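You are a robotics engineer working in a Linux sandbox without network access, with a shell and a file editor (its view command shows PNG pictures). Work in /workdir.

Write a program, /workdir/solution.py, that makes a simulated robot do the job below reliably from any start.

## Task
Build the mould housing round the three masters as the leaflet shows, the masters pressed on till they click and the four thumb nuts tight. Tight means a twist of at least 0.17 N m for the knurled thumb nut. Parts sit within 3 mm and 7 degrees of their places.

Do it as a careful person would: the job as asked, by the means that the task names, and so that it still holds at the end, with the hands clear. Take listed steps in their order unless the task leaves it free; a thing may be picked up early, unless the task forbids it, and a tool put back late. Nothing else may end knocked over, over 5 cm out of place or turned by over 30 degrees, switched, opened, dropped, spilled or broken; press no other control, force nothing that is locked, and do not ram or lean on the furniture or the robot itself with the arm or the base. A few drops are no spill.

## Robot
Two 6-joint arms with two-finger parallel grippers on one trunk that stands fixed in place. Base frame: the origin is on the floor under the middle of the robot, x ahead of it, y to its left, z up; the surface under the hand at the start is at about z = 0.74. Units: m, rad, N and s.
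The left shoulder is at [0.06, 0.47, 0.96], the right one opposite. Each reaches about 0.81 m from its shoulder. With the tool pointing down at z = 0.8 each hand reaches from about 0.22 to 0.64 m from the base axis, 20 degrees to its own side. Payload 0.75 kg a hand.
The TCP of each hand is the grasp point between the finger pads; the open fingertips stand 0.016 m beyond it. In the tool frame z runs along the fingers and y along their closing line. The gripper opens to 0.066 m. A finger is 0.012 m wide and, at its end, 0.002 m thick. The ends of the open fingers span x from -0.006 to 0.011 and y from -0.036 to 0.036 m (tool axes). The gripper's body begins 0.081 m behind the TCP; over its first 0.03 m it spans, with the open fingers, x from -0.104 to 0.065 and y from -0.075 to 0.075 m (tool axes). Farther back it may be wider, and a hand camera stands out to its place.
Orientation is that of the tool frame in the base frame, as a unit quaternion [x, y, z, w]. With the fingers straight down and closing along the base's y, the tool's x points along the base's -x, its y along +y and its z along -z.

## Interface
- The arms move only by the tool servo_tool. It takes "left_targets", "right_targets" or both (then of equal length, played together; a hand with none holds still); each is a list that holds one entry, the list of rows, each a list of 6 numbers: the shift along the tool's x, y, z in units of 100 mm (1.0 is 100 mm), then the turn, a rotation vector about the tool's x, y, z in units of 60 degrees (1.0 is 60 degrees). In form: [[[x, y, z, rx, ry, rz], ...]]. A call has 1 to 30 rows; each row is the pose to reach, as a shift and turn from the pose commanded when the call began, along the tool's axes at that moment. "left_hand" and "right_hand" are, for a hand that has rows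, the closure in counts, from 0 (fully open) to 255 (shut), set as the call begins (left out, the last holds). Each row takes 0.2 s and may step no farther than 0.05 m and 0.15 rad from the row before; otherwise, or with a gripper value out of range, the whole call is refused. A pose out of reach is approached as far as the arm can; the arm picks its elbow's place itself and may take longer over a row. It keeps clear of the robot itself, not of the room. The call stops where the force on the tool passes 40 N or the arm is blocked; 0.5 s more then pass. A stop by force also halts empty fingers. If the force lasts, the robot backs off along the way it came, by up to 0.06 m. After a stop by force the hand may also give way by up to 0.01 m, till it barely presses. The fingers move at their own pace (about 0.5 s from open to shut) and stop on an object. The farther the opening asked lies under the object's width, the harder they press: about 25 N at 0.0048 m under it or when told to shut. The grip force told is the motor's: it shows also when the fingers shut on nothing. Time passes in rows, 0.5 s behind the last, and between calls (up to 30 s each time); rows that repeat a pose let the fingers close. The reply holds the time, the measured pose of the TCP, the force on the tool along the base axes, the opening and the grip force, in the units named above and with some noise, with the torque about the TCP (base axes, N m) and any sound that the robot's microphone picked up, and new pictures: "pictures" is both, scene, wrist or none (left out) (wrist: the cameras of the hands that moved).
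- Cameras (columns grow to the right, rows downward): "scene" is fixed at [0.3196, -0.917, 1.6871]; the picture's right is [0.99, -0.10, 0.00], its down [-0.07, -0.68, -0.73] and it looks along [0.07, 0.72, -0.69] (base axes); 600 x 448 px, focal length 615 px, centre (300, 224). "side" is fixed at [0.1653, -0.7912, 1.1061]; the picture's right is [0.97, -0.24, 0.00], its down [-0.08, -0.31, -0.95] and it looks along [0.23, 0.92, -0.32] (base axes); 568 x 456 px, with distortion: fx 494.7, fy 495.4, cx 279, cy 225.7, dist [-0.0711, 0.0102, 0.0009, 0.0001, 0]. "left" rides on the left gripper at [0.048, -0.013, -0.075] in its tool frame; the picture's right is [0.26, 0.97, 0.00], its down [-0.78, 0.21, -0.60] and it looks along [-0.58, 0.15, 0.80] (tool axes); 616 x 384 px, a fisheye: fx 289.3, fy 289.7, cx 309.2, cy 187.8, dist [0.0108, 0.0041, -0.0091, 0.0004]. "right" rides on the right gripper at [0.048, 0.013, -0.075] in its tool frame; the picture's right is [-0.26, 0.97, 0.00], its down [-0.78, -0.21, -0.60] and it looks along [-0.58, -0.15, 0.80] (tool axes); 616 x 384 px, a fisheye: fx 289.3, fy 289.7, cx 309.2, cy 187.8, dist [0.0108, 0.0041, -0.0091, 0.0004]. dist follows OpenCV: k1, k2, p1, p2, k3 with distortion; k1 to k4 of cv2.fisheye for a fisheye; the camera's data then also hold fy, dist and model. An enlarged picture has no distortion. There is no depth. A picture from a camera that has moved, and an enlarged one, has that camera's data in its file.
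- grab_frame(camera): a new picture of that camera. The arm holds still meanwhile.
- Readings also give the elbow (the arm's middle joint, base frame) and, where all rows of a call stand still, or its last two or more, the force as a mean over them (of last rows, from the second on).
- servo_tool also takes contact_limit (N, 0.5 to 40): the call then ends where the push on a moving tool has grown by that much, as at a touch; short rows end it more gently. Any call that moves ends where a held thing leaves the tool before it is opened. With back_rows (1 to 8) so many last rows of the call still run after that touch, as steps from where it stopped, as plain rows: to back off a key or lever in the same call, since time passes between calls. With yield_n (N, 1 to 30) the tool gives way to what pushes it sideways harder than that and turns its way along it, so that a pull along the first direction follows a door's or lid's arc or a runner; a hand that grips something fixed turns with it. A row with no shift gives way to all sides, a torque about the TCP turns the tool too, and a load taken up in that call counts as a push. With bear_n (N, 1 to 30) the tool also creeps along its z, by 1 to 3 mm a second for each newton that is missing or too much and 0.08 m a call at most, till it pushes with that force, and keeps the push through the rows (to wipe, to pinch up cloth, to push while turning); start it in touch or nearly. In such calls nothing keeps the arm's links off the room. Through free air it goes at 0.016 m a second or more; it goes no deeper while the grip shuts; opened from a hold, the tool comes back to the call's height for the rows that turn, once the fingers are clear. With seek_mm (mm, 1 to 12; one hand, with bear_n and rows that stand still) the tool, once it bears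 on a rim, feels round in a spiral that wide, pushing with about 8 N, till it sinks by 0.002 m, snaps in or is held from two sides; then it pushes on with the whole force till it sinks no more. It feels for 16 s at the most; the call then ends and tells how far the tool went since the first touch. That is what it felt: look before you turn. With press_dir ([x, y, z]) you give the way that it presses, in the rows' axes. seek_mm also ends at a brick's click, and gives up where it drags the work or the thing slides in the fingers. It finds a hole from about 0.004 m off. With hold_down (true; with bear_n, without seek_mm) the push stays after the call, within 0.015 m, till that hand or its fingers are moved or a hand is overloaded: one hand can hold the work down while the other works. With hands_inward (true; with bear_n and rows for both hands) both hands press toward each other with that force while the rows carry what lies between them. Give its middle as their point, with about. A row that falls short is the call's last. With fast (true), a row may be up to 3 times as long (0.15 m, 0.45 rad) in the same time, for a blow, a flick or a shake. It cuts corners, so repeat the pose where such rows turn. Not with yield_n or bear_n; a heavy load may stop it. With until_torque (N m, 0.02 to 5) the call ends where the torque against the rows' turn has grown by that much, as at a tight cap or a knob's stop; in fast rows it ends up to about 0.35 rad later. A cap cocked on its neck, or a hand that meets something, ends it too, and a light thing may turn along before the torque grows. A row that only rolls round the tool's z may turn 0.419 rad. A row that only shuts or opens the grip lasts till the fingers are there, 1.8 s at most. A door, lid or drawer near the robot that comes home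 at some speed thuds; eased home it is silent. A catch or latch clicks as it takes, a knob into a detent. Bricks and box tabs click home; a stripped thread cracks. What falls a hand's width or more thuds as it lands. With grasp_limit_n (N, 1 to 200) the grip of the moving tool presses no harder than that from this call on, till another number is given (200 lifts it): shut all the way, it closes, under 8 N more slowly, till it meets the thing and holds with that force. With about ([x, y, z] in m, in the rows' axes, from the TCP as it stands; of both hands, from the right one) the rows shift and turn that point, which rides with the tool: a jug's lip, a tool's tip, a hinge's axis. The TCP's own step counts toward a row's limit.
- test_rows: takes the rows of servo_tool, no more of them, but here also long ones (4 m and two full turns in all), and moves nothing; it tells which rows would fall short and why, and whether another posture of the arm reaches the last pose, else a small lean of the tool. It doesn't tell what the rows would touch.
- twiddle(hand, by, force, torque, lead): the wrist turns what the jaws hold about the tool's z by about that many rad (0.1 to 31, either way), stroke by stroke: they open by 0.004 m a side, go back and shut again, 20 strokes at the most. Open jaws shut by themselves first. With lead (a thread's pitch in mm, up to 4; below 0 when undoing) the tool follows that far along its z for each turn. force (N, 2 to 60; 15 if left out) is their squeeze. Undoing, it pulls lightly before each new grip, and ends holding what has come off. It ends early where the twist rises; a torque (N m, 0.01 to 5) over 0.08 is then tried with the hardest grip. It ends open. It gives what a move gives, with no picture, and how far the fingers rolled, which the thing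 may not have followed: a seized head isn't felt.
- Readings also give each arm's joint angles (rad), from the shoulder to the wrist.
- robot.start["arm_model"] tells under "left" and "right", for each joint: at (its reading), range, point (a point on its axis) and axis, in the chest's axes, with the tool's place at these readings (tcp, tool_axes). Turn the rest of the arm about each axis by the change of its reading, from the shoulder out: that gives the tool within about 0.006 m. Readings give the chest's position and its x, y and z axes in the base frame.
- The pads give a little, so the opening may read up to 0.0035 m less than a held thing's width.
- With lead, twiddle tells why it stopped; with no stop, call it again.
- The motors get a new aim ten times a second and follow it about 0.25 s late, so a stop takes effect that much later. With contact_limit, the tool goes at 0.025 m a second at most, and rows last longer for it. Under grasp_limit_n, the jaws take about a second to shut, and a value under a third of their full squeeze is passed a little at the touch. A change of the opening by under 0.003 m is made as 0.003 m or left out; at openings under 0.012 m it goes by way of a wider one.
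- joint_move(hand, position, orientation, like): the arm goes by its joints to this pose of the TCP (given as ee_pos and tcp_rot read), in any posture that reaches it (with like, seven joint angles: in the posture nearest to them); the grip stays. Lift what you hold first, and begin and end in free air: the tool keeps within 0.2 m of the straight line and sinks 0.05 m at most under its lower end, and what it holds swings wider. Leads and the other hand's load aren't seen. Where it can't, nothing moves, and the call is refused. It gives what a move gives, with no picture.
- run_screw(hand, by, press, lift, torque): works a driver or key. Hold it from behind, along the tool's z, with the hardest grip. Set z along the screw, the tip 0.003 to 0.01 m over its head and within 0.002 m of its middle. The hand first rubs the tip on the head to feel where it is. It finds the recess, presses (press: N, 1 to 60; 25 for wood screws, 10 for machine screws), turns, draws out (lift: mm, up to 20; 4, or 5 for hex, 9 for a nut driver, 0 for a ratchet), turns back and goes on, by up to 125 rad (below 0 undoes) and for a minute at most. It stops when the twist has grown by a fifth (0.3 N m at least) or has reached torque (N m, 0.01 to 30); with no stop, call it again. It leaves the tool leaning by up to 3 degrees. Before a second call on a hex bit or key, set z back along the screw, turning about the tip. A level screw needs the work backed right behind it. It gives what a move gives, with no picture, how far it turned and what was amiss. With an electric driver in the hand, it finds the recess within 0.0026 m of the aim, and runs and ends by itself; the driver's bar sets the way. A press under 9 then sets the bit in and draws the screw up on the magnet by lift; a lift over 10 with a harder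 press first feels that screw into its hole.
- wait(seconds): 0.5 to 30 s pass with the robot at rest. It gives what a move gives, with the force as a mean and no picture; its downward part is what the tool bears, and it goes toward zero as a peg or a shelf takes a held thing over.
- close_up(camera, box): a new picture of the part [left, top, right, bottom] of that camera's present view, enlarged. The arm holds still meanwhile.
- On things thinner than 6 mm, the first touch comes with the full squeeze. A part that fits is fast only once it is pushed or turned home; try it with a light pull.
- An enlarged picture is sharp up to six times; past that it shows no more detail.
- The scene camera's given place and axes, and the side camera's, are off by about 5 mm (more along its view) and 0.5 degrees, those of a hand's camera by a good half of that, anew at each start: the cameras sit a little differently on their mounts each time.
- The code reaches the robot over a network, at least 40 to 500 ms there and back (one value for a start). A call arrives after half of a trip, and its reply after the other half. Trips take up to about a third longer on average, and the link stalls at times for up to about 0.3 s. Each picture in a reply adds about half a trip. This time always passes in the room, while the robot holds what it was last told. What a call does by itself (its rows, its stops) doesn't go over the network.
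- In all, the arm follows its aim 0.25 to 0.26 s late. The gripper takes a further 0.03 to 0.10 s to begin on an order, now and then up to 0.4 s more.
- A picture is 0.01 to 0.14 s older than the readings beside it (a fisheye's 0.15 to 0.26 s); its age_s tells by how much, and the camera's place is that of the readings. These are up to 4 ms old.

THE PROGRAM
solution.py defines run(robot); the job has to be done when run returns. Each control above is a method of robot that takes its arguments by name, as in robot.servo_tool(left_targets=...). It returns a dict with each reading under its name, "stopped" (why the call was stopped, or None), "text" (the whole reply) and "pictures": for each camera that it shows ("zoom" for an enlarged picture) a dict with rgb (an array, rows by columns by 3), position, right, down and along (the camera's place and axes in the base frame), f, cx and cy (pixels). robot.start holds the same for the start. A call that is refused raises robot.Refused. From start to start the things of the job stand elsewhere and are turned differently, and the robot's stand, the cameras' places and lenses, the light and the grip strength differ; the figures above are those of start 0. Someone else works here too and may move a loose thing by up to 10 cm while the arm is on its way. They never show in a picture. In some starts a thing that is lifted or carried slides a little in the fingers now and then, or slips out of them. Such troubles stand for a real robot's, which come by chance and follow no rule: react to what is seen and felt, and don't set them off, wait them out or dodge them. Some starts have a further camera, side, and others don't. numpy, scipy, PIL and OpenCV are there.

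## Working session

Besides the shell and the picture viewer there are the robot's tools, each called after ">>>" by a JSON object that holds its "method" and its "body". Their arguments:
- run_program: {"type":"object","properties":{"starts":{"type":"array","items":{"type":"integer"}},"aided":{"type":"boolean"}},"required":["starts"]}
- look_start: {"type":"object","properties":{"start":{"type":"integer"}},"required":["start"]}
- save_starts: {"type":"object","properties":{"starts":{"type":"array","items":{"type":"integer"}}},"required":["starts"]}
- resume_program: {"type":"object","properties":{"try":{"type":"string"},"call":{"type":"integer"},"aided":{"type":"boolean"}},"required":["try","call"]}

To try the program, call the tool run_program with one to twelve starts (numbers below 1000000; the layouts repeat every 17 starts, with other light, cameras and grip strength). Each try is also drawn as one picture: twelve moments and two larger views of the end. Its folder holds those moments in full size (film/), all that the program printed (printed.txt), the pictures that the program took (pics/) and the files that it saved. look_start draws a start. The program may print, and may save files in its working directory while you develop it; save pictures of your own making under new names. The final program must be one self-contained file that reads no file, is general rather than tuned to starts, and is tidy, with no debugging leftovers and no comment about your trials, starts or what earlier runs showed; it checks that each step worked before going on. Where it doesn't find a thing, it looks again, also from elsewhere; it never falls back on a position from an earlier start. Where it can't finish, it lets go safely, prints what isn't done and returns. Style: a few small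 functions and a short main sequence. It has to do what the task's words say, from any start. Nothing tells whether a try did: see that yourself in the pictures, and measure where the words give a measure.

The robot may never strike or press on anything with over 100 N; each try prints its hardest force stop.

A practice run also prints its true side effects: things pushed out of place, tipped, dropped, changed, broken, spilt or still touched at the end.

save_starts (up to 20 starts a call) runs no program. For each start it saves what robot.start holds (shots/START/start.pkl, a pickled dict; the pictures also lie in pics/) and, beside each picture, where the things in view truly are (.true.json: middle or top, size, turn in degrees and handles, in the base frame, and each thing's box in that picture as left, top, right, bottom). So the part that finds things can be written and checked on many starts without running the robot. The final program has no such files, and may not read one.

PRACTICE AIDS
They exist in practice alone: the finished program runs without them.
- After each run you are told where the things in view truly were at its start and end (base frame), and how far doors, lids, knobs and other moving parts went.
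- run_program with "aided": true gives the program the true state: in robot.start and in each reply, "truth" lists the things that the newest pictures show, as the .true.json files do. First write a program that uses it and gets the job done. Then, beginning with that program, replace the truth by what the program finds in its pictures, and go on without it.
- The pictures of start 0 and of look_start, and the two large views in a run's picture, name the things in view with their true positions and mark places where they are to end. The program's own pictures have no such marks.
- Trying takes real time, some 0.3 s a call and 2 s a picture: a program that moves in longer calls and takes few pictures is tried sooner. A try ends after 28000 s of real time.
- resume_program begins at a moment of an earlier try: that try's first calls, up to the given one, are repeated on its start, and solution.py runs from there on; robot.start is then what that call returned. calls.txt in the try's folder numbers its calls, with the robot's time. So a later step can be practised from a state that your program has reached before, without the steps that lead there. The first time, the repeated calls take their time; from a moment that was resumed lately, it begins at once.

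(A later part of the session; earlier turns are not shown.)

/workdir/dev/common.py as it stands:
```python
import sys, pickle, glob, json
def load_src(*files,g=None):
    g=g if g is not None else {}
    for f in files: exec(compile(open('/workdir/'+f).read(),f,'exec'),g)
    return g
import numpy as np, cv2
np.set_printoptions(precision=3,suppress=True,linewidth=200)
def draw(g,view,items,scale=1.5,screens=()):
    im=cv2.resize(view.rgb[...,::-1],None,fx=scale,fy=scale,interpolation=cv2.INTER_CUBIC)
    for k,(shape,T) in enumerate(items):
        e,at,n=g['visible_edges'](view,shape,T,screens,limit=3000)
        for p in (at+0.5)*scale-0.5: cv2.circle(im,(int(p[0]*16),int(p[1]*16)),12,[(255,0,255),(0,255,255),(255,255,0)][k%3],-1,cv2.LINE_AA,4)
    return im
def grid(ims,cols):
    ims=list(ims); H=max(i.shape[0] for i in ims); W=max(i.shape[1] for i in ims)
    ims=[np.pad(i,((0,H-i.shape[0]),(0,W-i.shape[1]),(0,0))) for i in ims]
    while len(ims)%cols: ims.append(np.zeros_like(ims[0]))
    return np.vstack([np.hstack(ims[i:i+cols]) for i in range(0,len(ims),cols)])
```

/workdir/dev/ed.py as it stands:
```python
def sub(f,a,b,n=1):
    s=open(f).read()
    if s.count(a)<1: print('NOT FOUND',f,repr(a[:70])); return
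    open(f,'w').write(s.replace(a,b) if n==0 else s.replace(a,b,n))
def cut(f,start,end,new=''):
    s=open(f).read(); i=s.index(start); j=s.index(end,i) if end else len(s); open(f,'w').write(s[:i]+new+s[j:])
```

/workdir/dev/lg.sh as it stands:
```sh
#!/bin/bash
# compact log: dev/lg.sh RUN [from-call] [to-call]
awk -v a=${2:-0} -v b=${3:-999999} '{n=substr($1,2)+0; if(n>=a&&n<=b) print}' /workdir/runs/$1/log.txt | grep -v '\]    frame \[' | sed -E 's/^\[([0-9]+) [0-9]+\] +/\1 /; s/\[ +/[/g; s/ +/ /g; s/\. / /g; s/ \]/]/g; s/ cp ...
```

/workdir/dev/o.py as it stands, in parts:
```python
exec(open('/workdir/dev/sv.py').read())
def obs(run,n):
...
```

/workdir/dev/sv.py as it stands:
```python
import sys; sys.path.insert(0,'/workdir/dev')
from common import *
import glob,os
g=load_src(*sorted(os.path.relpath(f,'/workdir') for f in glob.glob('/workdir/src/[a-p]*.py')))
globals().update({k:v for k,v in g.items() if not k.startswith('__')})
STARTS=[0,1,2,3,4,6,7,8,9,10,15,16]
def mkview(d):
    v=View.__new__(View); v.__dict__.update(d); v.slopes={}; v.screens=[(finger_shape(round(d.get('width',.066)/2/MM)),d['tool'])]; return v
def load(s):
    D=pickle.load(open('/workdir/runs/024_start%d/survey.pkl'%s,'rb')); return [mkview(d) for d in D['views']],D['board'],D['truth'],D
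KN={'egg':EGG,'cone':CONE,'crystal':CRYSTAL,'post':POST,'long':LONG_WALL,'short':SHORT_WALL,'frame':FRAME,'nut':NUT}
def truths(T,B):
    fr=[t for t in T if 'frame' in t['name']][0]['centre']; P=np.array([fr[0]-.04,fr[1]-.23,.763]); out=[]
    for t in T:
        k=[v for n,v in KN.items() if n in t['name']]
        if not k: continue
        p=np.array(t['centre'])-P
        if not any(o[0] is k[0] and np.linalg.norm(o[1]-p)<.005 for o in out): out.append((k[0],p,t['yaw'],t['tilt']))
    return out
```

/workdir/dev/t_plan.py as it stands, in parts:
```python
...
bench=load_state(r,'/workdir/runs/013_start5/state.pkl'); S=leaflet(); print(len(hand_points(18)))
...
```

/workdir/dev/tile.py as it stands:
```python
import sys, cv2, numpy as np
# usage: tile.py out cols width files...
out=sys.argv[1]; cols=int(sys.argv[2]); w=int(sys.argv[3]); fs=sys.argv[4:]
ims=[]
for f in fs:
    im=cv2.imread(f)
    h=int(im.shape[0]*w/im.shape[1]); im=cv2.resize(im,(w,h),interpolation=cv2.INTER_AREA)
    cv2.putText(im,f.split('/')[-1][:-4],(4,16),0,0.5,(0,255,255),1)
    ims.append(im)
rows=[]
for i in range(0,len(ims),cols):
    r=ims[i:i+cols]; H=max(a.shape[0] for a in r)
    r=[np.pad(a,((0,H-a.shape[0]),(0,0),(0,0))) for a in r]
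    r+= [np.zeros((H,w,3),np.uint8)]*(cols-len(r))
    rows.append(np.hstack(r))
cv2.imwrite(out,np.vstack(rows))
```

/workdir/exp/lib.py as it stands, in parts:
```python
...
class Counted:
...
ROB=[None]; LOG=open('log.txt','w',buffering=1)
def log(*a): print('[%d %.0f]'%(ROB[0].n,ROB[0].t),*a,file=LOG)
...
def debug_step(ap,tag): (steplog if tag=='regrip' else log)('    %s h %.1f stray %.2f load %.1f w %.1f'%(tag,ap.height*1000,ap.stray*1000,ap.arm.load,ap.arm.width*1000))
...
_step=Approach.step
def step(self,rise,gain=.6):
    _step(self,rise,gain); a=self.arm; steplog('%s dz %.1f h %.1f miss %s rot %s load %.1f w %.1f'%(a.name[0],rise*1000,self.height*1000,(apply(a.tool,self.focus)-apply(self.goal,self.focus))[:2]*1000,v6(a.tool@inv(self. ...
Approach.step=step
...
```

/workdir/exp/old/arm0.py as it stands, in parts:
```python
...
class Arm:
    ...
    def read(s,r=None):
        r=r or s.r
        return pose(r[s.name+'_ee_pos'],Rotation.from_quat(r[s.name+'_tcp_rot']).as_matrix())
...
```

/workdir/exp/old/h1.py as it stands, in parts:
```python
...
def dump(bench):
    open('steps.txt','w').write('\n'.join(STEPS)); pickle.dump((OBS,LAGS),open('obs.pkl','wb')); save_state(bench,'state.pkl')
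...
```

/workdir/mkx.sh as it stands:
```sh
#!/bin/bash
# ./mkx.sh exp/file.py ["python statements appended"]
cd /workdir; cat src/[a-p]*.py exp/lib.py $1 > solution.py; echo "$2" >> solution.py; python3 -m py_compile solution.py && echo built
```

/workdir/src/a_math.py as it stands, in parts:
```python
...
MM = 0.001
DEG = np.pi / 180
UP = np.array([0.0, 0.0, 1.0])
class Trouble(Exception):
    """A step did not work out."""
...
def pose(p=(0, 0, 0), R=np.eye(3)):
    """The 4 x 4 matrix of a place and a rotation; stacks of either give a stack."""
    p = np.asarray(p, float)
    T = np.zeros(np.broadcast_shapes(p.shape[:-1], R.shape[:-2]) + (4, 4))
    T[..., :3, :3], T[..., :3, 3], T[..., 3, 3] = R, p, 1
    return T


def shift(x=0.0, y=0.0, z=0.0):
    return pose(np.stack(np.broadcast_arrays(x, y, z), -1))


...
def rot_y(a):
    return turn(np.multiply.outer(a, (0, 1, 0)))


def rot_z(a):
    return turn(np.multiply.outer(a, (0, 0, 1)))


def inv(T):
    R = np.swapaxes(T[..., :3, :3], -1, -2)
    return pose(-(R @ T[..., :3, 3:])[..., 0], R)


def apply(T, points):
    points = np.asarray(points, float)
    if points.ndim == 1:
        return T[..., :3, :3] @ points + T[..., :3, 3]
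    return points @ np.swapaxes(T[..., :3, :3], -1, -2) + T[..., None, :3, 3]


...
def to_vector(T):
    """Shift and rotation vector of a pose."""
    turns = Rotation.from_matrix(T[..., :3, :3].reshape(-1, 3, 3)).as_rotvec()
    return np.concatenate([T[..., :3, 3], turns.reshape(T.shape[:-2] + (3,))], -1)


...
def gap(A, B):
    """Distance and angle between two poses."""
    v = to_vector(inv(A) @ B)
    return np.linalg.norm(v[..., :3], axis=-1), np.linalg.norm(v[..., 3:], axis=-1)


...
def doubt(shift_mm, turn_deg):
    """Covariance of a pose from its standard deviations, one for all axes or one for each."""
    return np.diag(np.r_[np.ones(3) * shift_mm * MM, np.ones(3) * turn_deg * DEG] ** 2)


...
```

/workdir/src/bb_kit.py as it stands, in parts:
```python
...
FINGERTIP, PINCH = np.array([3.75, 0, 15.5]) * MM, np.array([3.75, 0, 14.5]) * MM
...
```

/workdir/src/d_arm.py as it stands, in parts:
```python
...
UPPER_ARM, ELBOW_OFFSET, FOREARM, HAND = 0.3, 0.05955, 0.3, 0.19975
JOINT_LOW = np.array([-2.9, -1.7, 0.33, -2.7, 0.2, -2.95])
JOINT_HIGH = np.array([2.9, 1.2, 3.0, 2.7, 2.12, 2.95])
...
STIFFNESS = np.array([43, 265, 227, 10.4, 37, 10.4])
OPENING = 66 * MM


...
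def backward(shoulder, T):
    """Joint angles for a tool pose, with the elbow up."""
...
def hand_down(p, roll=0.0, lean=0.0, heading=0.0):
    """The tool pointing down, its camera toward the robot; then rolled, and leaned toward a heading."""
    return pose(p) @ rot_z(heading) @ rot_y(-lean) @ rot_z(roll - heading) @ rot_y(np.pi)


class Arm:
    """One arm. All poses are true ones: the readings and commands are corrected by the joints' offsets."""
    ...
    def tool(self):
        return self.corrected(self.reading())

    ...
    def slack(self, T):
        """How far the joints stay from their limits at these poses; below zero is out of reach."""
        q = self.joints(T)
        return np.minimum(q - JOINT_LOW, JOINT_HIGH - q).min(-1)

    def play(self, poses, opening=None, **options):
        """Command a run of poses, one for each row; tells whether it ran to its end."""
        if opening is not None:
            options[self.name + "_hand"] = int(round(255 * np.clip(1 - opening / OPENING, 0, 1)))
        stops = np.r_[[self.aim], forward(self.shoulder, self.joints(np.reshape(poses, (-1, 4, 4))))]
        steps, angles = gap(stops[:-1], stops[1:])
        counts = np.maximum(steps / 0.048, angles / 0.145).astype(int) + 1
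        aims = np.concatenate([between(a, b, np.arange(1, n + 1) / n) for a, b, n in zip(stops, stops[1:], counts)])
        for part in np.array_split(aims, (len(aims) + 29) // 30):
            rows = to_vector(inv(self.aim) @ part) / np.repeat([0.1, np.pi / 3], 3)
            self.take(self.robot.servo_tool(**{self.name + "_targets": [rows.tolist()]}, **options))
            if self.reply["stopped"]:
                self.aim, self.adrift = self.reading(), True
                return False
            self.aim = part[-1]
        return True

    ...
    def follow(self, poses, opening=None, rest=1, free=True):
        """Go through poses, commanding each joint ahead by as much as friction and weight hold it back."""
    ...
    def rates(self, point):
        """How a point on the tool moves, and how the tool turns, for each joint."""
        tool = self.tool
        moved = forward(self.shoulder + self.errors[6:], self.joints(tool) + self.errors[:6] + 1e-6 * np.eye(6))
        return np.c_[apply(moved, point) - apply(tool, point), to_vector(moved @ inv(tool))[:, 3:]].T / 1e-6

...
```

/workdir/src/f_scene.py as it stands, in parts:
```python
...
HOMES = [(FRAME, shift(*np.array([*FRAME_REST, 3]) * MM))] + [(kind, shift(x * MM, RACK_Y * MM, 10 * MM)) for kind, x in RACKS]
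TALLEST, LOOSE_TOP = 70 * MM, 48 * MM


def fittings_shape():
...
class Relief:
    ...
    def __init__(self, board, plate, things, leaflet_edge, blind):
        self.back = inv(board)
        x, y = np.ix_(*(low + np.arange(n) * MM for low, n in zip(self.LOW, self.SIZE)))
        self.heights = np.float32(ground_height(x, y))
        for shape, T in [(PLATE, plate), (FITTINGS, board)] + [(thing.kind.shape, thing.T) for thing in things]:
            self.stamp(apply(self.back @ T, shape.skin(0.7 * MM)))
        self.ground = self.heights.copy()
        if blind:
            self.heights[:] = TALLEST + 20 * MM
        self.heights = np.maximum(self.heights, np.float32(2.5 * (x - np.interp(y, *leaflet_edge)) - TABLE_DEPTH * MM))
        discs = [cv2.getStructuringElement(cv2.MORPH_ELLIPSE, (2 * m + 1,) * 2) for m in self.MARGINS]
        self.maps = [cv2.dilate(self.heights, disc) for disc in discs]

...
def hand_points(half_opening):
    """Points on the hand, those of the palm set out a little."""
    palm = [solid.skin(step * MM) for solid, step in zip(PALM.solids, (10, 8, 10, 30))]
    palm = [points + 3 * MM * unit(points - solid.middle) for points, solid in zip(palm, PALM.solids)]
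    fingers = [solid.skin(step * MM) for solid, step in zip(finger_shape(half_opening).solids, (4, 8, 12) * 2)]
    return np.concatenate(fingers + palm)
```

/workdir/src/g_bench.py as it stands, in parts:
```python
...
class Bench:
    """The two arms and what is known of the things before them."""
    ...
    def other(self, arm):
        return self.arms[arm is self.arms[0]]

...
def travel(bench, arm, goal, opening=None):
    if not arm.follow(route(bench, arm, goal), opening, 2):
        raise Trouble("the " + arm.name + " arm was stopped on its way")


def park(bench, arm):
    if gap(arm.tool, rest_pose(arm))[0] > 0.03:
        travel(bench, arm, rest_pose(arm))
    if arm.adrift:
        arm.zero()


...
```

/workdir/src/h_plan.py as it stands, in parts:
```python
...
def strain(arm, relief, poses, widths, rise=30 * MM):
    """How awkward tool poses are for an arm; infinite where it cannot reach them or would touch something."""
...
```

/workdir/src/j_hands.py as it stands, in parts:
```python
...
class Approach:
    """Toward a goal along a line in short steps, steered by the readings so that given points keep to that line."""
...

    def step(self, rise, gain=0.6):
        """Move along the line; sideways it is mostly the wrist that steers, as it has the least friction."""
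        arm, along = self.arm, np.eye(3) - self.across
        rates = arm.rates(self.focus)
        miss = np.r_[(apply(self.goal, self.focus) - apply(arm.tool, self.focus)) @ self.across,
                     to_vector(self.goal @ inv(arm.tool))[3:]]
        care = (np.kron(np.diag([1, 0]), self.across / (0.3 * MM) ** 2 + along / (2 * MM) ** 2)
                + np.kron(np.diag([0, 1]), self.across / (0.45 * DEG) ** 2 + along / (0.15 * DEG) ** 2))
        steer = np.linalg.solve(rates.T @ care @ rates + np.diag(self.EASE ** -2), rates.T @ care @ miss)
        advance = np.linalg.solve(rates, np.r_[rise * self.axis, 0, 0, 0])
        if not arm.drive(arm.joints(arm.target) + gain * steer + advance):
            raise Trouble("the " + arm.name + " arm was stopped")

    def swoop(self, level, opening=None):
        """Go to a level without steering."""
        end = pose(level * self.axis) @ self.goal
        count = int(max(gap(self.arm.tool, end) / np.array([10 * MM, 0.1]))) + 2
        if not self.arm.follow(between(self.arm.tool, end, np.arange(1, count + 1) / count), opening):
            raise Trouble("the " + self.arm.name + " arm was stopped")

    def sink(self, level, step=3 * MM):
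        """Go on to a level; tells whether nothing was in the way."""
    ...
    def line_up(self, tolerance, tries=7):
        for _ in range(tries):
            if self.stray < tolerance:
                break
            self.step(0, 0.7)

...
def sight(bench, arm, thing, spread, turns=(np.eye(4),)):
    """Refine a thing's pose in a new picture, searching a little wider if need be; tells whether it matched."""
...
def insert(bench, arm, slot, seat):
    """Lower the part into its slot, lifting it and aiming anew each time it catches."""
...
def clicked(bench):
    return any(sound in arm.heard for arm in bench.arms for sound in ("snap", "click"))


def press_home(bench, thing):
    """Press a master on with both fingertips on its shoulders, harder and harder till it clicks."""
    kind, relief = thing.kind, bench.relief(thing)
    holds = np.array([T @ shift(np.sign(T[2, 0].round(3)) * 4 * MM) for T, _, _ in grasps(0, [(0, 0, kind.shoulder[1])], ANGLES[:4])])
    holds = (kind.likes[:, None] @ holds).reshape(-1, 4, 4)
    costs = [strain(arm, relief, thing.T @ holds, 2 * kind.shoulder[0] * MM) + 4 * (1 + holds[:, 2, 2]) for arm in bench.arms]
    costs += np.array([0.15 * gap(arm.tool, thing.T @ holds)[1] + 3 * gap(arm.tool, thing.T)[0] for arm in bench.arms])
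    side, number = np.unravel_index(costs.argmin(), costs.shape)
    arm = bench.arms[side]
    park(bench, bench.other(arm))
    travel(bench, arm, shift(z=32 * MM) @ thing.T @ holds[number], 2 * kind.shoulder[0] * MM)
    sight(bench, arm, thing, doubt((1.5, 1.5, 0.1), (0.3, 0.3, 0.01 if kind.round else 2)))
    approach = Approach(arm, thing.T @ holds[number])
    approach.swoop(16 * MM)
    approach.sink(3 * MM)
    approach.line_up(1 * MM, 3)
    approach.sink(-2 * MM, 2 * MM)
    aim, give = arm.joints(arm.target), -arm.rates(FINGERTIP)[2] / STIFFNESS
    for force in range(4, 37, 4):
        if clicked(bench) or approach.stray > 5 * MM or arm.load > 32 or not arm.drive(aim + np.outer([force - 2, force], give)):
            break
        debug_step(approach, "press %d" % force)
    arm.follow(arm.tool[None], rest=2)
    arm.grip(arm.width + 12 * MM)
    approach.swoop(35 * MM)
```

View /workdir/out/t.jpg

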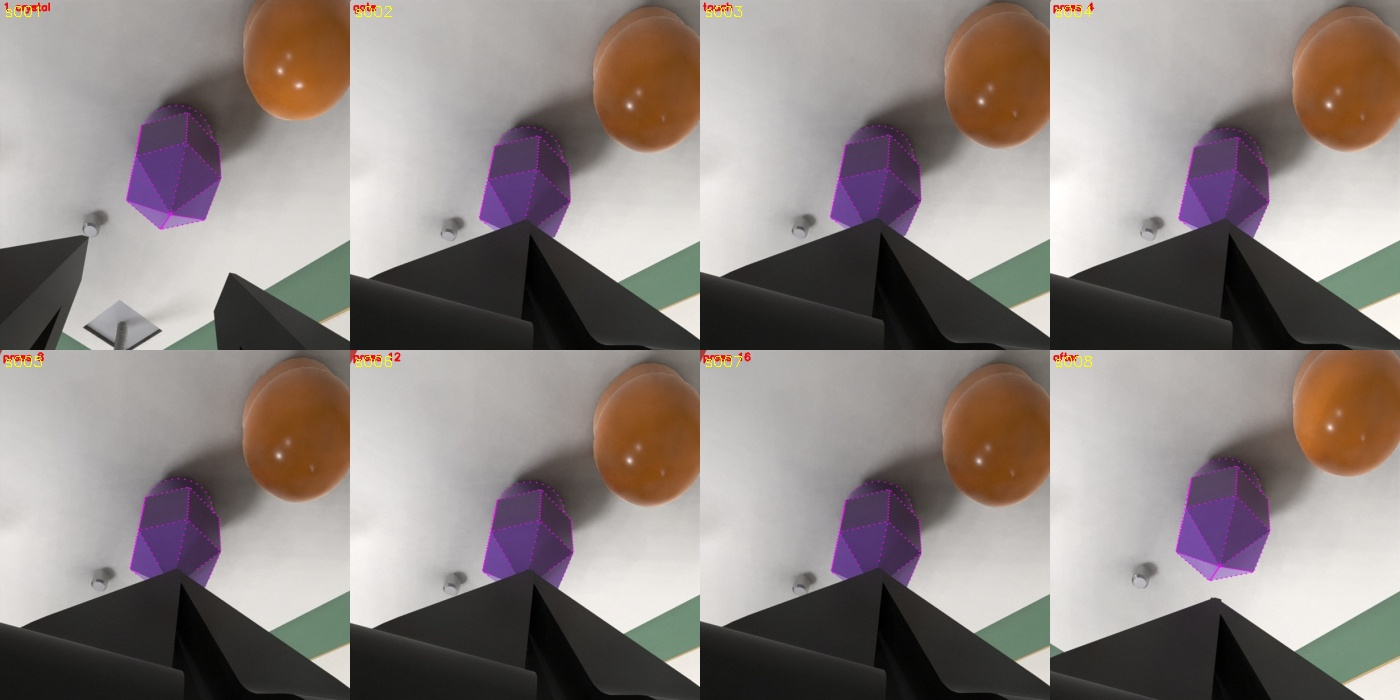

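```bash
cd /workdir
python3 - <<'EOF'
import sys; sys.path.insert(0,'dev')
from ed import *
cut('src/j_hands.py','def press_home(bench, thing):',None,'''def press_home(bench, thing):
    """Press a master on with the shut fingers on its top, harder and harder till it clicks."""
    kind, relief = thing.kind, bench.relief(thing)
    leans = rot_z(np.arange(24)[:, None] * 15 * DEG) @ rot_y(np.pi + np.array([0, 10, -10, 20, -20, 30, -30, 40, -40]) * DEG)
    poses = shift(z=kind.half[2]) @ pose(thing.T[:3, 3]) @ leans.reshape(-1, 4, 4) @ pose(-FINGERTIP)
    costs = np.array([strain(arm, relief, poses, 0) + 8 * (1 + poses[:, 2, 2]) + np.dot((3, 0.15), gap(arm.tool, poses))
                      for arm in bench.arms])
    side, number = np.unravel_index(costs.argmin(), costs.shape)
    arm, hold = bench.arms[side], pose(-thing.T[:3, 3]) @ poses[number]
    park(bench, bench.other(arm))
    travel(bench, arm, shift(z=22 * MM) @ poses[number], 30 * MM)
    if not sight(bench, arm, thing, doubt((1.5, 1.5, 0.3), (1.5, 1.5, 0.01 if kind.round else 2))):
        raise Trouble("the " + kind.name + " is not seen on its peg")
    approach = Approach(arm, pose(apply(thing.T, kind.half[2] * UP) - kind.half[2] * UP) @ hold)
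    approach.swoop(13 * MM, 0)
    approach.sink(4 * MM)
    approach.line_up(0.5 * MM, 4)
    approach.sink(-3 * MM, 2 * MM)
    for _ in range(10):
        debug_step(approach, "press")
        if clicked(bench) or approach.stray > 4 * MM or approach.height < -4 * MM or arm.load > 33:
            break
        approach.step(0, 0.4, push=4)
    arm.follow(arm.tool[None], rest=2)
    approach.swoop(25 * MM)
''')
sub('src/j_hands.py','''    def step(self, rise, gain=0.6):
        """Move along the line; sideways it is mostly the wrist that steers, as it has the least friction."""''','''    def step(self, rise, gain=0.6, push=0):
        """Move along the line or push harder; sideways it is mostly the wrist that steers, as it has the least friction."""''')
sub('src/j_hands.py','''np.r_[rise * self.axis, 0, 0, 0])
''','''np.r_[rise * self.axis, 0, 0, 0]) - push * self.axis @ rates[:3] / STIFFNESS
''')
sub('exp/lib.py','''def step(self,rise,gain=.6):
    _step(self,rise,gain);''','''def step(self,rise,gain=.6,push=0):
    _step(self,rise,gain,push);''')
EOF
grep -n "STOP" runs/025_start*/log.txt | cut -c1-260; dev/lg.sh 025_start8 | sed -n 1,24p; cat dev/t_plan.py
```

```text
runs/025_start0/log.txt:75:[421 734]    STOP servo_tool stopped in row 4 (left hand): the held thing left the tool; the commanded pose is now the measured one ['stopped in row 4 (left hand): the held thing left the tool; the commanded pose is now the measured 
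runs/025_start0/log.txt:88:[473 827]    STOP servo_tool stopped in row 2 (left hand): the force on the tool passed its limit at 40 N (the readings are from after the stop); the commanded pose is now the measured one ['stops so far: 1, the hardest at 40 N', 'st
runs/025_start3/log.txt:67:[391 678]    STOP servo_tool stopped in row 4 (left hand): the held thing left the tool; the commanded pose is now the measured one ['stopped in row 4 (left hand): the held thing left the tool; the commanded pose is now the measured 
runs/025_start3/log.txt:81:[446 778]    STOP servo_tool stopped in row 5 (left hand): the held thing left the tool; the commanded pose is now the measured one ['stopped in row 5 (left hand): the held thing left the tool; the commanded pose is now the measured 
runs/025_start8/log.txt:22:[252 354]    STOP servo_tool stopped in row 5 (left hand): the arm was blocked (upper arm on something outside); the commanded pose is now the measured one ['the left upper arm leant on something, up to 46 N', 'hardest press of base,
65 STOCK 12 views; missing []
65 plate [473.8 41.6 763.5 0 0 -0] res 0.60
65 === slot 0 egg
65 plan egg cost 7.3 left angle 75
67 1 egg fit [-103.1 -34.2 -2.1 102.9 144.6] sup 0.60 80 change [3.1 -0.5 -0 0.2 -2.1 0.2]
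83 2 egg held fit [-101.5 -36.2 35.1 104 144] sup 0.64 61 change [0.4 0.3 -0.6 -0.4 -0.5 -0]
83 rest left lean 29 [328.8 196.6 764.3]
85 3 egg held fit [-143.9 155.3 20 105.4 29.8] sup 0.67 62 change [0.7 -0.1 0.3 -0.3 -0.8 -0]
98 4 egg fit [-145.2 155.6 -0.6 104.6 29.4] sup 0.45 80 change [-1.3 -0.4 0.7 -0.5 0.4 0.3]
98 plan egg cost 6.6 left angle 60
100 5 egg fit [-146 154.5 -1.7 103.5 30.8] sup 0.62 83 change [-1.4 0.5 -0.9 1.3 1.1 -0.2]
112 6 egg held fit [-144.5 155.5 34.4 105.5 30.6] sup 0.61 59 change [0.7 0.3 -0.1 -0.1 -2.5 -0]
112 rest left lean 50 [328.8 256.6 770.6]
114 7 egg held fit [-140.3 253.1 63.7 21.1 -148.4] sup 0.70 60 change [-0.1 0 0.3 -0.5 1.1 -0.1]
123 heard: thud, thud
126 8 egg fit [-139.9 260.7 17 0 -150] sup 0.00 15 change [0 0 0 0 0 0.]
126 TROUBLE sight_lying:1497 < put_down:1586 < carry:1841 < seat:1861 the egg is not where it was
210 STOCK 33 views; missing [('egg', 1)]
210 TROUBLE seat:1858 no egg is found
252 STOP servo_tool stopped in row 5 (left hand): the arm was blocked (upper arm on something outside)
252 TROUBLE travel:1033 < overview:1100 < look_round:1389 < search:1368 < take_stock:1404 < persist:1915 the left arm was stopped on its way
320 STOCK 30 views; missing [('egg', 1)]
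320 TROUBLE seat:1858 no egg is found
388 STOCK 30 views; missing [('egg', 1)]
exec(open('/workdir/solution.py').read())
class R: pass
r=R(); r.start=pickle.load(open('/workdir/shots/5/start.pkl','rb'))
bench=load_state(r,'/workdir/runs/013_start5/state.pkl'); S=leaflet(); print(len(hand_points(18)))
used=[]
for s in S[1:]:
    t=[t for t in bench.things if t.kind is s.kind and t not in used][0]; used.append(t)
    if abs(t.T[2,2])<.99 and t.kind is not NUT: t.T=settled(bench,t.kind,t.T)
    if t.kind.tone=='blue' or t.kind is FRAME: t.T=t.T@rot_z(0)
    t0=time.time(); p=Plan(bench,t,s); c,a,l,n=p.first_grasp(); print(t.kind.name,rel(bench,t.T),'%.1f'%c,a.name,l,n,t.kind.angles[n],'direct',p.direct.min(1),'%.2fs'%(time.time()-t0),end=' ')
    a.hold=inv(t.kind.grasps[n]); a.reply=dict(a.reply); a.reply[a.name+'_width']=t.kind.widths[n]-.0015
    try: m,g=p.next_move(a); print(m,rel(bench,g) if m!='pass' else g[1:])
    except Trouble as e: print(e)
    t.T=bench.plate@s.T
```

```bash
cd /workdir; cat > exp/p2.py <<'EOF'

def run(robot):
    robot=ROB[0]=Counted(robot); bench=Bench(robot); rng=np.random.default_rng(1); out=[]
    pts=hand_points(18)
    def dist(T):
        p=apply(T,pts); d=np.c_[p[:,0]-.17,p[:,2]-.833]
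        return (np.linalg.norm(np.maximum(d,0),axis=1)+np.minimum(d.max(1),0)).min()
    for arm in bench.arms:
        park(bench,arm)
    for arm in bench.arms:
        n=0
        while n<70:
            T=hand_down((rng.uniform(.24,.36),rng.uniform(-.05,.42)*arm.side,rng.uniform(.755,.79)),rng.uniform(-3.1,3.1),rng.uniform(0,1.05),rng.uniform(-3.1,3.1))
            d=dist(T)
            if arm.slack(T)<.05 or arm.slack(shift(z=.1)@T)<.05 or not -.015<d<.05: continue
            way=np.r_[arm.way(arm.aim,shift(z=.1)@T,.15,.4),arm.way(shift(z=.1)@T,T,.035)]
            rows=to_vector(inv(arm.aim)@way)/np.repeat([.1,np.pi/3],3)
            try: r=robot.test_rows(**{arm.name+'_targets':[rows.tolist()]})
            except robot.Refused as e: log('refused',e); continue
            n+=1; out.append((arm.name,T,d,len(rows),r['text']))
    pickle.dump(out,open('rows.pkl','wb'))
EOF
./mkx.sh exp/p2.py
```

```text
built
```

>>> {"method": "run_program", "body": {"starts": [8]}}

```text
start 8: the program ran to its end; ended at 16 s after 148 calls; force stops 0; side effects: none; picture: runs/027_start8/film.png
truly, at the start (base frame, m): slotted corner post middle [0.637, 0.194, 0.752], turned -94.0 degrees; slotted corner post middle [0.294, 0.094, 0.775], turned -17.0 degrees; slotted corner post middle [0.311, 0.04, 0.775], turned 80.0 degrees; slotted corner post middle [0.336, 0.364, 0.775], turned 101.0 degrees; long acrylic wall middle [0.55, -0.185, 0.773], turned -90.0 degrees; long acrylic wall middle [0.495, -0.185, 0.773], turned -90.0 degrees; short acrylic wall middle [0.44, -0.185, 0.773], turned -90.0 degrees; short acrylic wall middle [0.385, -0.185, 0.773], turned -90.0 degrees; black clamp frame middle [0.51, 0.27, 0.766], turned -90.0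 degrees; orange egg master middle [0.366, 0.006, 0.762], turned 113.0 degrees; purple crystal master middle [0.354, 0.125, 0.762], turned 62.0 degrees; red cone master middle [0.362, 0.074, 0.759], turned 85.0 degrees; knurled thumb nut middle [0.598, 0.12, 0.752], turned 98.0 degrees; knurled thumb nut middle [0.385, -0.096, 0.757], turned -150.0 degrees; knurled thumb nut middle [0.461, -0.31, 0.749], turned 8.0 degrees; knurled thumb nut middle [0.344, -0.342, 0.746], turned -92.0 degrees
truly, at the end (base frame, m): slotted corner post middle [0.637, 0.194, 0.752], turned -94.0 degrees; slotted corner post middle [0.294, 0.094, 0.775], turned -17.0 degrees; slotted corner post middle [0.311, 0.04, 0.775], turned 80.0 degrees; slotted corner post middle [0.336, 0.364, 0.775], turned 101.0 degrees; long acrylic wall middle [0.55, -0.185, 0.773], turned -90.0 degrees; long acrylic wall middle [0.495, -0.185, 0.773], turned -90.0 degrees; short acrylic wall middle [0.44, -0.185, 0.773], turned -90.0 degrees; short acrylic wall middle [0.385, -0.185, 0.773], turned -90.0 degrees; black clamp frame middle [0.51, 0.27, 0.766], turned -90.0 degrees; orange egg master middle [0.366, 0.006, 0.762], turned 113.0 degrees; purple crystal master middle [0.354, 0.125, 0.762], turned 62.0 degrees; red cone master middle [0.362, 0.074, 0.759], turned 85.0 degrees; knurled thumb nut middle [0.598, 0.12, 0.752], turned 98.0 degrees; knurled thumb nut middle [0.385, -0.096, 0.757], turned -150.0 degrees; knurled thumb nut middle [0.461, -0.31, 0.749], turned 8.0 degrees; knurled thumb nut middle [0.344, -0.342, 0.746], turned -92.0 degrees
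```

```bash
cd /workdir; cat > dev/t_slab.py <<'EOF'
exec(open('/workdir/dev/sv.py').read())
out=pickle.load(open('runs/027_start8/rows.pkl','rb'))
import collections,re
C=collections.Counter(re.sub(r'[0-9.]+','#',o[4].split('\n')[0])[:200] for o in out)
for k,v in C.most_common(8): print(v,k)
pts=hand_points(18)
rows=[]
for name,T,d,n,text in out:
    p=apply(T,pts); e=np.c_[p[:,0]-.17,p[:,2]-.833]; k=(np.linalg.norm(np.maximum(e,0),axis=1)+np.minimum(e.max(1),0)).argmin()
    rows.append((d*1000,name[0],'short' in text and 'no row' not in text.lower(),pts[k]*1000,p[k]*1000,text))
for r in sorted(rows,key=lambda r:r[0])[::28]: print('%.0f'%r[0],r[1],r[5][:400])
EOF
python3 dev/t_slab.py
```

```text
106 every row is in reach
5 left hand would fall short: row #, #, #, # (row #: joint # at its end (# is at the shoulder); short by # m and # rad; another posture of the arm reaches the last pose)
5 right hand would fall short: row #, #, #, # (row #: joint # at its end (# is at the shoulder); short by # m and # rad; another posture of the arm reaches the last pose)
4 right hand would fall short: row #, #, #, #, # (row #: joint # at its end (# is at the shoulder); short by # m and # rad; another posture of the arm reaches the last pose)
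3 right hand would fall short: row # (row #: the arm would meet the robot's body; short by # m and # rad; no clear posture reaches the last pose from here; it does with the tool turned by [-#, #, #] rad
3 right hand would fall short: row # (row #: the arm would meet the robot's body; short by # m and # rad; another posture of the arm reaches the last pose)
2 left hand would fall short: row #, #, #, #, # (row #: joint # at its end (# is at the shoulder); short by # m and # rad; another posture of the arm reaches the last pose)
1 left hand would fall short: row # (row #: the arm would meet the robot's body; short by # m and # rad; no clear posture reaches the last pose from here; it does with the tool turned by [-#, #, #] rad 
-15 l left hand would fall short: row 5, 6 (row 5: the arm would meet the robot's body; short by 0.007 m and 0.0 rad; no clear posture reaches the last pose from here; it does with the tool turned by [-0.087, 0.227, 0.087] rad about the base axes)
6 l every row is in reach
19 r every row is in reach
28 r right hand would fall short: row 9, 10, 11, 12 (row 9: joint 6 at its end (1 is at the shoulder); short by 0.01 m and 0.838 rad; another posture of the arm reaches the last pose)
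41 l every row is in reach
```

```bash
cd /workdir; cat >> dev/t_slab.py <<'EOF'
print()
rows=[r for r in sorted(rows,key=lambda r:r[0]) if 'at its end' not in r[5]]
print(' '.join('%.0f%s'%(r[0],'X' if 'body' in r[5] else '') for r in rows))
for r in rows:
    if 'body' in r[5] or r[0]<2: print('%.0f'%r[0],r[1],r[3].round(),r[4].round(),re.findall(r'short by ([0-9.]+)',r[5]))
for o in out:
    if 'at its end' in o[4]:
        a=Arm.__new__(Arm); a.shoulder=np.array([.06,.47*(1 if o[0]=='left' else -1),.96]); print(o[0],backward(a.shoulder,o[1]).round(2),re.findall(r'joint (\d)',o[4]))
EOF
python3 dev/t_slab.py | sed -n '14,80p'
```

```text
-15X -13X -10X -10X -8X -8X -6 -6X -5X -4 -4X -3 -1 -1 -1 -0 1X 2 2 2X 3 4 5 5 6 6 6 8 9 10X 10 10 10 10 11 11 11 12 13 13 13 14 14 15 15 16 17 18 18 19 19 20 20 20 20 20 20 21 21 21 22 22 22 23 24 24 24 25 25 26 26 26 27 27 28 28 29 29 29 30 30 30 31 31 33 33 33 37 37 37 38 38 39 39 39 40 41 41 41 41 42 42 42 44 44 44 44 45 46 47 47 47 48 48 49 49 49 49 50
-15 l [ 68.  28. -86.] [155. 153. 813.] ['0.007']
-13 r [-107.   25.  -91.] [ 145. -158.  820.] ['0.01']
-10 l [ 68.  28. -86.] [160.  75. 817.] ['0.025']
-10 r [  24.   80. -113.] [ 160. -103.  809.] ['0.013']
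-8 r [ 24.  80. -90.] [ 162. -120.  820.] ['0.024']
-8 r [  42.   42. -130.] [162. -62. 819.] ['0.01']
-6 r [  42.   42. -175.] [ 159. -312.  827.] []
-6 r [ -1. -80. -72.] [164.  28. 827.] ['0.007']
-5 r [ 24. -80. -72.] [153.  -8. 828.] ['0.035']
-4 l [-124.  -25. -109.] [165. 334. 829.] ['0.004']
-4 r [  24.   80. -113.] [166.  15. 779.] ['0.007']
-3 r [-124.   16. -142.] [ 167. -234.  829.] []
-1 r [ 24.  80. -72.] [ 168. -242.  832.] []
-1 r [-107.   25.  -91.] [ 152. -278.  832.] []
-1 l [  24.  -80. -113.] [169. 175. 783.] []
-0 l [-24. -80. -72.] [165. -46. 833.] []
1 r [ 68.  28. -86.] [ 171. -383.  788.] ['0.005']
2 r [ 24.  80. -95.] [ 172. -196.  828.] []
2 r [ 68. -28. -86.] [ 172. -156.  819.] []
2 l [-107.  -25.  -91.] [163. 442. 835.] ['0.007']
10 r [ 24.  80. -72.] [154.  -2. 843.] ['0.015']
left [-0.89  0.23  2.38  0.27  0.43  2.28] ['6']
left [-0.36  0.12  2.52  0.06  0.54  2.82] ['6']
left [-1.11  0.8   1.29 -0.25  0.93  2.52] ['6']
left [-0.72  0.31  2.33  0.53  0.84  2.44] ['6']
left [-1.12  0.58  2.06  2.17  0.45  2.21] ['6']
left [-1.27  0.94  1.22  0.79  0.98  2.54] ['6']
left [-0.86  0.39  2.12  0.16  0.4   2.55] ['6']
left [-1.2   0.65  1.59  0.3   0.93  2.06] ['6']
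left [-0.72  0.38  2.14  0.41  0.62  2.13] ['6']
right [ 0.75  0.18  2.61 -0.75  0.42 -1.86] ['6']
right [ 0.74  0.37  2.22 -0.32  0.68 -2.18] ['6']
right [0.89 0.71 2.02 2.45 0.63 2.3 ] ['4']
right [ 1.1   0.7   1.59 -0.47  0.38 -2.04] ['6']
right [ 1.23  0.91  1.08 -0.06  1.16 -2.2 ] ['6']
right [ 1.07  0.62  1.61  0.05  0.87 -2.61] ['6']
right [ 1.06  0.6   1.68 -0.1   0.63 -2.21] ['6']
right [ 0.79  0.34  2.44 -1.23  0.43 -1.46] ['6']
right [ 1.08  0.61  1.78 -0.61  0.77 -2.65] ['6']
right [ 1.22  0.87  1.11 -0.06  1.16 -2.13] ['6']
right [ 1.25  0.99  1.02 -0.37  1.37 -1.92] ['6']
right [ 0.93  0.48  1.99 -0.02  0.93 -2.38] ['6']
```

```bash
cd /workdir; cat > dev/t_slab2.py <<'EOF'
exec(open('/workdir/dev/sv.py').read())
out=pickle.load(open('runs/027_start8/rows.pkl','rb'))
S=pickle.load(open('shots/8/start.pkl','rb'))
for n in ('left','right'):
    m=S['arm_model'][n]; print(n,[ (round(j['at'],2),j['range']) for j in (m['joints'] if 'joints' in m else m)]) 
    sh=np.array([.06,.47*(1 if n=='left' else -1),.96])
    print(backward(sh,pose(S[n+'_ee_pos'],Rotation.from_quat(S[n+'_tcp_rot']).as_matrix())).round(2))
    print(sorted('%.1f%s'%(backward(sh,o[1])[5],'X' if 'at its end' in o[4] else '') for o in out if o[0]==n and abs(backward(sh,o[1])[5])>1.3))
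for o in out:
    if 'at its end' in o[4]: print(o[3],o[4][:150])
EOF
python3 dev/t_slab2.py
```

```text
Traceback (most recent call last):
  File "/workdir/dev/t_slab2.py", line 5, in <module>
    m=S['arm_model'][n]; print(n,[ (round(j['at'],2),j['range']) for j in (m['joints'] if 'joints' in m else m)])
                                          ~^^^^^^
TypeError: string indices must be integers, not 'str'
```

```bash
cd /workdir; sed -i "s/m=S\['arm_model'\]\[n\]; print(n,.*$/m=S['arm_model'][n]; print(n,[(k,v.get('at'),v.get('range')) for k,v in m.items() if isinstance(v,dict)] or str(m)[:900])/" dev/t_slab2.py; python3 dev/t_slab2.py
```

```text
left {'at': [0.70599, 0.12776, 0.0, 1.42628, 0.00087, 1.61007, 0.70389], 'range': [[-3.05433, 3.05433], [-1.81514, 1.22173], [0.0, 0.0], [0.03491, 3.10669], [-3.05433, 3.05433], [-1.8326, 2.19911], [-3.05433, 3.05433]], 'point': [[0.06, 0.47, -0.0481], [0.06, 0.47, 0.0], [0.06, 0.47, 0.0], [0.134, 0.4069, 0.29], [0.2862, 0.2771, 0.2933], [0.3623, 0.2123, 0.295], [0.3604, 0.2137, 0.1903]], 'axis': [[0.0, 0.0, -1.0], [0.6488, 0.761, 0.0], [0.0, 0.0, 0.0], [0.6488, 0.761, 0.0], [-0.7609, 0.6487, -0.0168], [0.6488, 0.761, -0.0009], [0.0177, -0.0139, 0.9997]], 'slides': [False, False, False, False, False, False, False], 'tcp': [0.3588, 0.2151, 0.0953], 'tool_axes': [[-0.9999, 0.0013, 0.017], [0.0015, 0.9999, 0.0139], [-0.0169, 0.0139, -0.9998]]}
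[-0.71  0.13  1.43 -0.    1.61 -0.7 ]
['-1.3', '-1.4', '-1.5', '-1.6', '-1.6', '-1.7', '-1.7', '-1.7', '-1.9', '-1.9', '-2.1', '-2.2', '-2.2', '-2.4', '-2.4', '-2.5', '-2.5', '-2.6', '-2.6', '-2.6', '-2.7', '-2.8', '-2.8', '-2.9', '1.3', '1.4', '1.4', '1.5', '1.5', '1.7', '1.7', '1.8', '1.9', '1.9', '2.0', '2.1X', '2.1X', '2.2', '2.2X', '2.3X', '2.4X', '2.5X', '2.5X', '2.5X', '2.6', '2.6', '2.8X']
right {'at': [1.0458, 0.18134, 0.0, 1.25699, -0.00105, 1.72456, 1.04109], 'range': [[-3.05433, 3.05433], [-1.81514, 1.22173], [0.0, 0.0], [0.03491, 3.10669], [-3.05433, 3.05433], [-1.8326, 2.19911], [-3.05433, 3.05433]], 'point': [[0.06, -0.47, -0.048], [0.06, -0.47, 0.0], [0.06, -0.47, 0.0], [0.1165, -0.3725, 0.2843], [0.2158, -0.201, 0.3108], [0.2655, -0.1152, 0.324], [0.2645, -0.1172, 0.2193]], 'axis': [[0.0, 0.0, 1.0], [-0.8653, 0.5013, 0.0], [0.0, 0.0, 0.0], [-0.8653, 0.5013, 0.0], [0.4969, 0.8577, 0.1321], [-0.8652, 0.5014, -0.0011], [-0.0097, -0.019, -0.9998]], 'slides': [False, False, False, False, False, False, False], 'tcp': [0.2637, -0.119, 0.1243], 'tool_axes': [[-1.0, -0.0036, 0.009], [-0.0037, 0.9998, -0.0189], [-0.0089, -0.019, -0.9998]]}
[ 1.05  0.18  1.26 -0.    1.72  1.04]
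['-1.4', '-1.4', '-1.5X', '-1.6', '-1.7', '-1.8', '-1.8', '-1.8', '-1.9X', '-1.9X', '-2.0X', '-2.1X', '-2.2', '-2.2X', '-2.2X', '-2.2X', '-2.4X', '-2.6X', '-2.6X', '-2.9', '1.3', '1.5', '1.5', '1.6', '1.8', '1.8', '1.9', '1.9', '2.0', '2.0', '2.1', '2.3', '2.3', '2.3', '2.3X', '2.4', '2.6', '2.8', '2.9']
12 left hand would fall short: row 9, 10, 11, 12 (row 9: joint 6 at its end (1 is at the shoulder); short by 0.005 m and 0.698 rad; another posture of th
12 left hand would fall short: row 9, 10, 11, 12 (row 9: joint 6 at its end (1 is at the shoulder); short by 0.002 m and 0.367 rad; another posture of th
12 left hand would fall short: row 9, 10, 11, 12 (row 9: joint 6 at its end (1 is at the shoulder); short by 0.011 m and 0.75 rad; another posture of the
13 left hand would fall short: row 9, 10, 11, 12, 13 (row 9: joint 6 at its end (1 is at the shoulder); short by 0.005 m and 0.89 rad; another posture of
18 left hand would fall short: row 10, 11, 12, 13, 14, 15, 16, 17, 18 (row 10: joint 6 at its end (1 is at the shoulder); short by 0.006 m and 0.785 rad;
14 left hand would fall short: row 9, 10, 11, 12, 13, 14 (row 9: joint 6 at its end (1 is at the shoulder); short by 0.011 m and 0.942 rad; another postu
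12 left hand would fall short: row 8, 9, 10, 11, 12 (row 8: joint 6 at its end (1 is at the shoulder); short by 0.007 m and 0.75 rad; another posture of 
12 left hand would fall short: row 9, 10, 11, 12 (row 9: joint 6 at its end (1 is at the shoulder); short by 0.012 m and 1.03 rad; another posture of the
12 left hand would fall short: row 9, 10, 11, 12 (row 9: joint 6 at its end (1 is at the shoulder); short by 0.007 m and 0.838 rad; another posture of th
13 right hand would fall short: row 9, 10, 11, 12, 13 (row 9: joint 6 at its end (1 is at the shoulder); short by 0.004 m and 0.803 rad; another posture 
12 right hand would fall short: row 9, 10, 11, 12 (row 9: joint 6 at its end (1 is at the shoulder); short by 0.007 m and 0.908 rad; another posture of t
15 right hand would fall short: row 11, 12, 13, 14, 15 (row 11: joint 4 at its end (1 is at the shoulder); short by 0.005 m and 0.75 rad; another posture
13 right hand would fall short: row 9, 10, 11, 12, 13 (row 9: joint 6 at its end (1 is at the shoulder); short by 0.011 m and 0.838 rad; another posture 
12 right hand would fall short: row 9, 10, 11, 12 (row 9: joint 6 at its end (1 is at the shoulder); short by 0.014 m and 0.995 rad; another posture of t
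13 right hand would fall short: row 9, 10, 11, 12, 13 (row 9: joint 6 at its end (1 is at the shoulder); short by 0.009 m and 0.873 rad; another posture 
12 right hand would fall short: row 9, 10, 11, 12 (row 9: joint 6 at its end (1 is at the shoulder); short by 0.01 m and 0.838 rad; another posture of th
14 right hand would fall short: row 10, 11, 12, 13, 14 (row 10: joint 6 at its end (1 is at the shoulder); short by 0.005 m and 0.82 rad; no clear postur
14 right hand would fall short: row 9, 10, 11, 12, 13, 14 (row 9: joint 6 at its end (1 is at the shoulder); short by 0.007 m and 0.855 rad; another post
12 right hand would fall short: row 9, 10, 11, 12 (row 9: joint 6 at its end (1 is at the shoulder); short by 0.016 m and 1.047 rad; another posture of t
12 right hand would fall short: row 9, 10, 11, 12 (row 9: joint 6 at its end (1 is at the shoulder); short by 0.017 m and 1.274 rad; no clear posture rea
12 right hand would fall short: row 9, 10, 11, 12 (row 9: joint 6 at its end (1 is at the shoulder); short by 0.008 m and 0.89 rad; another posture of th
```

```bash
cd /workdir; python3 - <<'EOF'
import sys; sys.path.insert(0,'dev')
from ed import *
sub('src/d_arm.py','(len(aims) + 29) // 30','(len(aims) + 20) // 21')
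sub('src/d_arm.py','''        return np.minimum(q - JOINT_LOW, JOINT_HIGH - q).min(-1)
''','''        beside = SIDE_LIMIT - abs(T[..., 1, 3] - HAND * T[..., 1, 2])
        return np.minimum(np.minimum(q - JOINT_LOW, JOINT_HIGH - q).min(-1), 10 * beside)
''')
sub('src/d_arm.py','''OPENING = 66 * MM
''','''OPENING, SIDE_LIMIT = 66 * MM, 0.56
''')
sub('src/d_arm.py','''"""How far the joints stay from their limits at these poses; below zero is out of reach."""''','''"""How far the joints stay from their limits, and the wrist from the table's side; below zero is out of reach."""''')
sub('src/f_scene.py','''TALLEST, LOOSE_TOP = 70 * MM, 48 * MM
''','''TALLEST, LOOSE_TOP = 70 * MM, 48 * MM
STAND_FRONT, STAND_TOP = 0.183, 0.846
''')
sub('src/f_scene.py','''        self.heights = np.maximum(self.heights, np.float32(2.5''','''        stand = board[0, 0] * x + board[0, 1] * y + board[0, 3] < STAND_FRONT
        self.heights[stand] = np.maximum(self.heights[stand], STAND_TOP - board[2, 3])
        self.heights = np.maximum(self.heights, np.float32(2.5''')
EOF
cat dev/t_find.py; for s in 16 11; do grep -A1 STOCK runs/025_start$s/log.txt | sed -n 2p | cut -c1-900;  done; python3 dev/tile.py out/t.jpg 2 700 shots/16/pics/000_scene.png shots/11/pics/000_scene.png 2>&1 | tail -1; ls shots/16 shots/16/pics
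```

```text
exec(open('/workdir/dev/sv.py').read())
import time,types,functools
def bench_for(B):
    b=Bench.__new__(Bench); b.board=b.plate=B; b.things=[]; b.arms=[]; b.blind=False; return b
_acc=Survey.accept; REJ=[]
def acc(self,kind,fit,*a):
    r=_acc(self,kind,fit,*a); (REJ if not r else ACC).append(round(float(fit.support),2))
    if not r and VERB: print('   rej',kind.name,(inv(self.bench.board)@fit.T)[:3,3]*1000,fit.support)
    return r
VERB=os.environ.get('V')
Survey.accept=acc
for s in map(int,sys.argv[1:]):
    V,B,T,D=load(s); t0=time.time(); b=bench_for(B); S=Survey(b); S.add(V); TR=truths(T,B); REJ=[]; ACC=[]
    for kind,T0 in HOMES: S.accept(kind,S.fit(kind,B@T0),FAIR_MATCH)
    for kind in KIT: S.search(kind,[],lambda p:(print('   again',kind.name,apply(inv(B),p)*1000),[])[1])
    print('== start',s,'time %.1f'%(time.time()-t0),'min acc',min(ACC),'rej',REJ)
    for kind,p,yaw,tl in TR:
        c=min([t for t in b.things if t.kind is kind],key=lambda t:np.linalg.norm((inv(B)@t.T)[:3,3]-p)); q=inv(B)@c.T
        tilt=np.degrees(np.arccos(np.clip(abs(q[2,2]) if kind.flips==2 else q[2,2],-1,1))); d=(q[:3,3]-p)*1000
        if np.linalg.norm(d)>3 or abs(tilt-tl)>3 or tl not in (0,90,105,108): print('  %-10s at %s tilt %d: err %s tilt %.0f'%(kind.name,np.round(p*1000),tl,d.round(1),tilt))
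[65 150]    frame [38, 230, 3, 0, 0]; short wall [-85, -225, 10, 0, 0]; short wall [-30, -225, 10, 0, 0]; long wall [25, -225, 10, 0, 0]; long wall [80, -225, 10, 0, 0]; egg [-136, -20, 5, 0, -2]; crystal [-135, 100, 6, 0, 1]; cone [-93, -91, -3, 109, -63]; nut [31, -355, -11, 90, 71]; nut [-108, -367, -16, 0, 121]; nut [95, 39, -6, 0, 3]; nut [-175, -19, -6, 0, -49]; post [-147, 237, 12, 0, 14]; post [-136, 392, -11, 90, 87]; post [-108, 178, 12, 0, 27]; post [-69, 333, 12, 0, 72]
[70 164]    frame [40, 230, 3, 0, 0]; short wall [-83, -226, 10, 0, 0]; short wall [-29, -226, 10, 0, 0]; long wall [25, -225, 10, 0, 0]; long wall [80, -225, 10, 0, 0]; egg [-120, -21, 1, 105, -177]; crystal [-135, 100, 6, 0, 2]; cone [-115, 10, -3, 109, 177]; nut [-79, 131, -5, 0, 2]; nut [132, -289, -17, 0, 0]; nut [-166, -253, -5, 0, -13]; nut [-71, -294, -5, 0, 109]; post [-145, 208, 12, 0, 75]; post [-86, 292, 12, 0, 53]; post [22, 371, -11, 90, 80]; post [-49, 393, -11, 90, 100]
shots/16:
pics
start.pkl

shots/16/pics:
000_left.json
000_left.png
000_left.true.json
000_right.json
000_right.png
000_right.true.json
000_scene.json
000_scene.png
000_scene.true.json
000_side.json
000_side.png
000_side.true.json
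```

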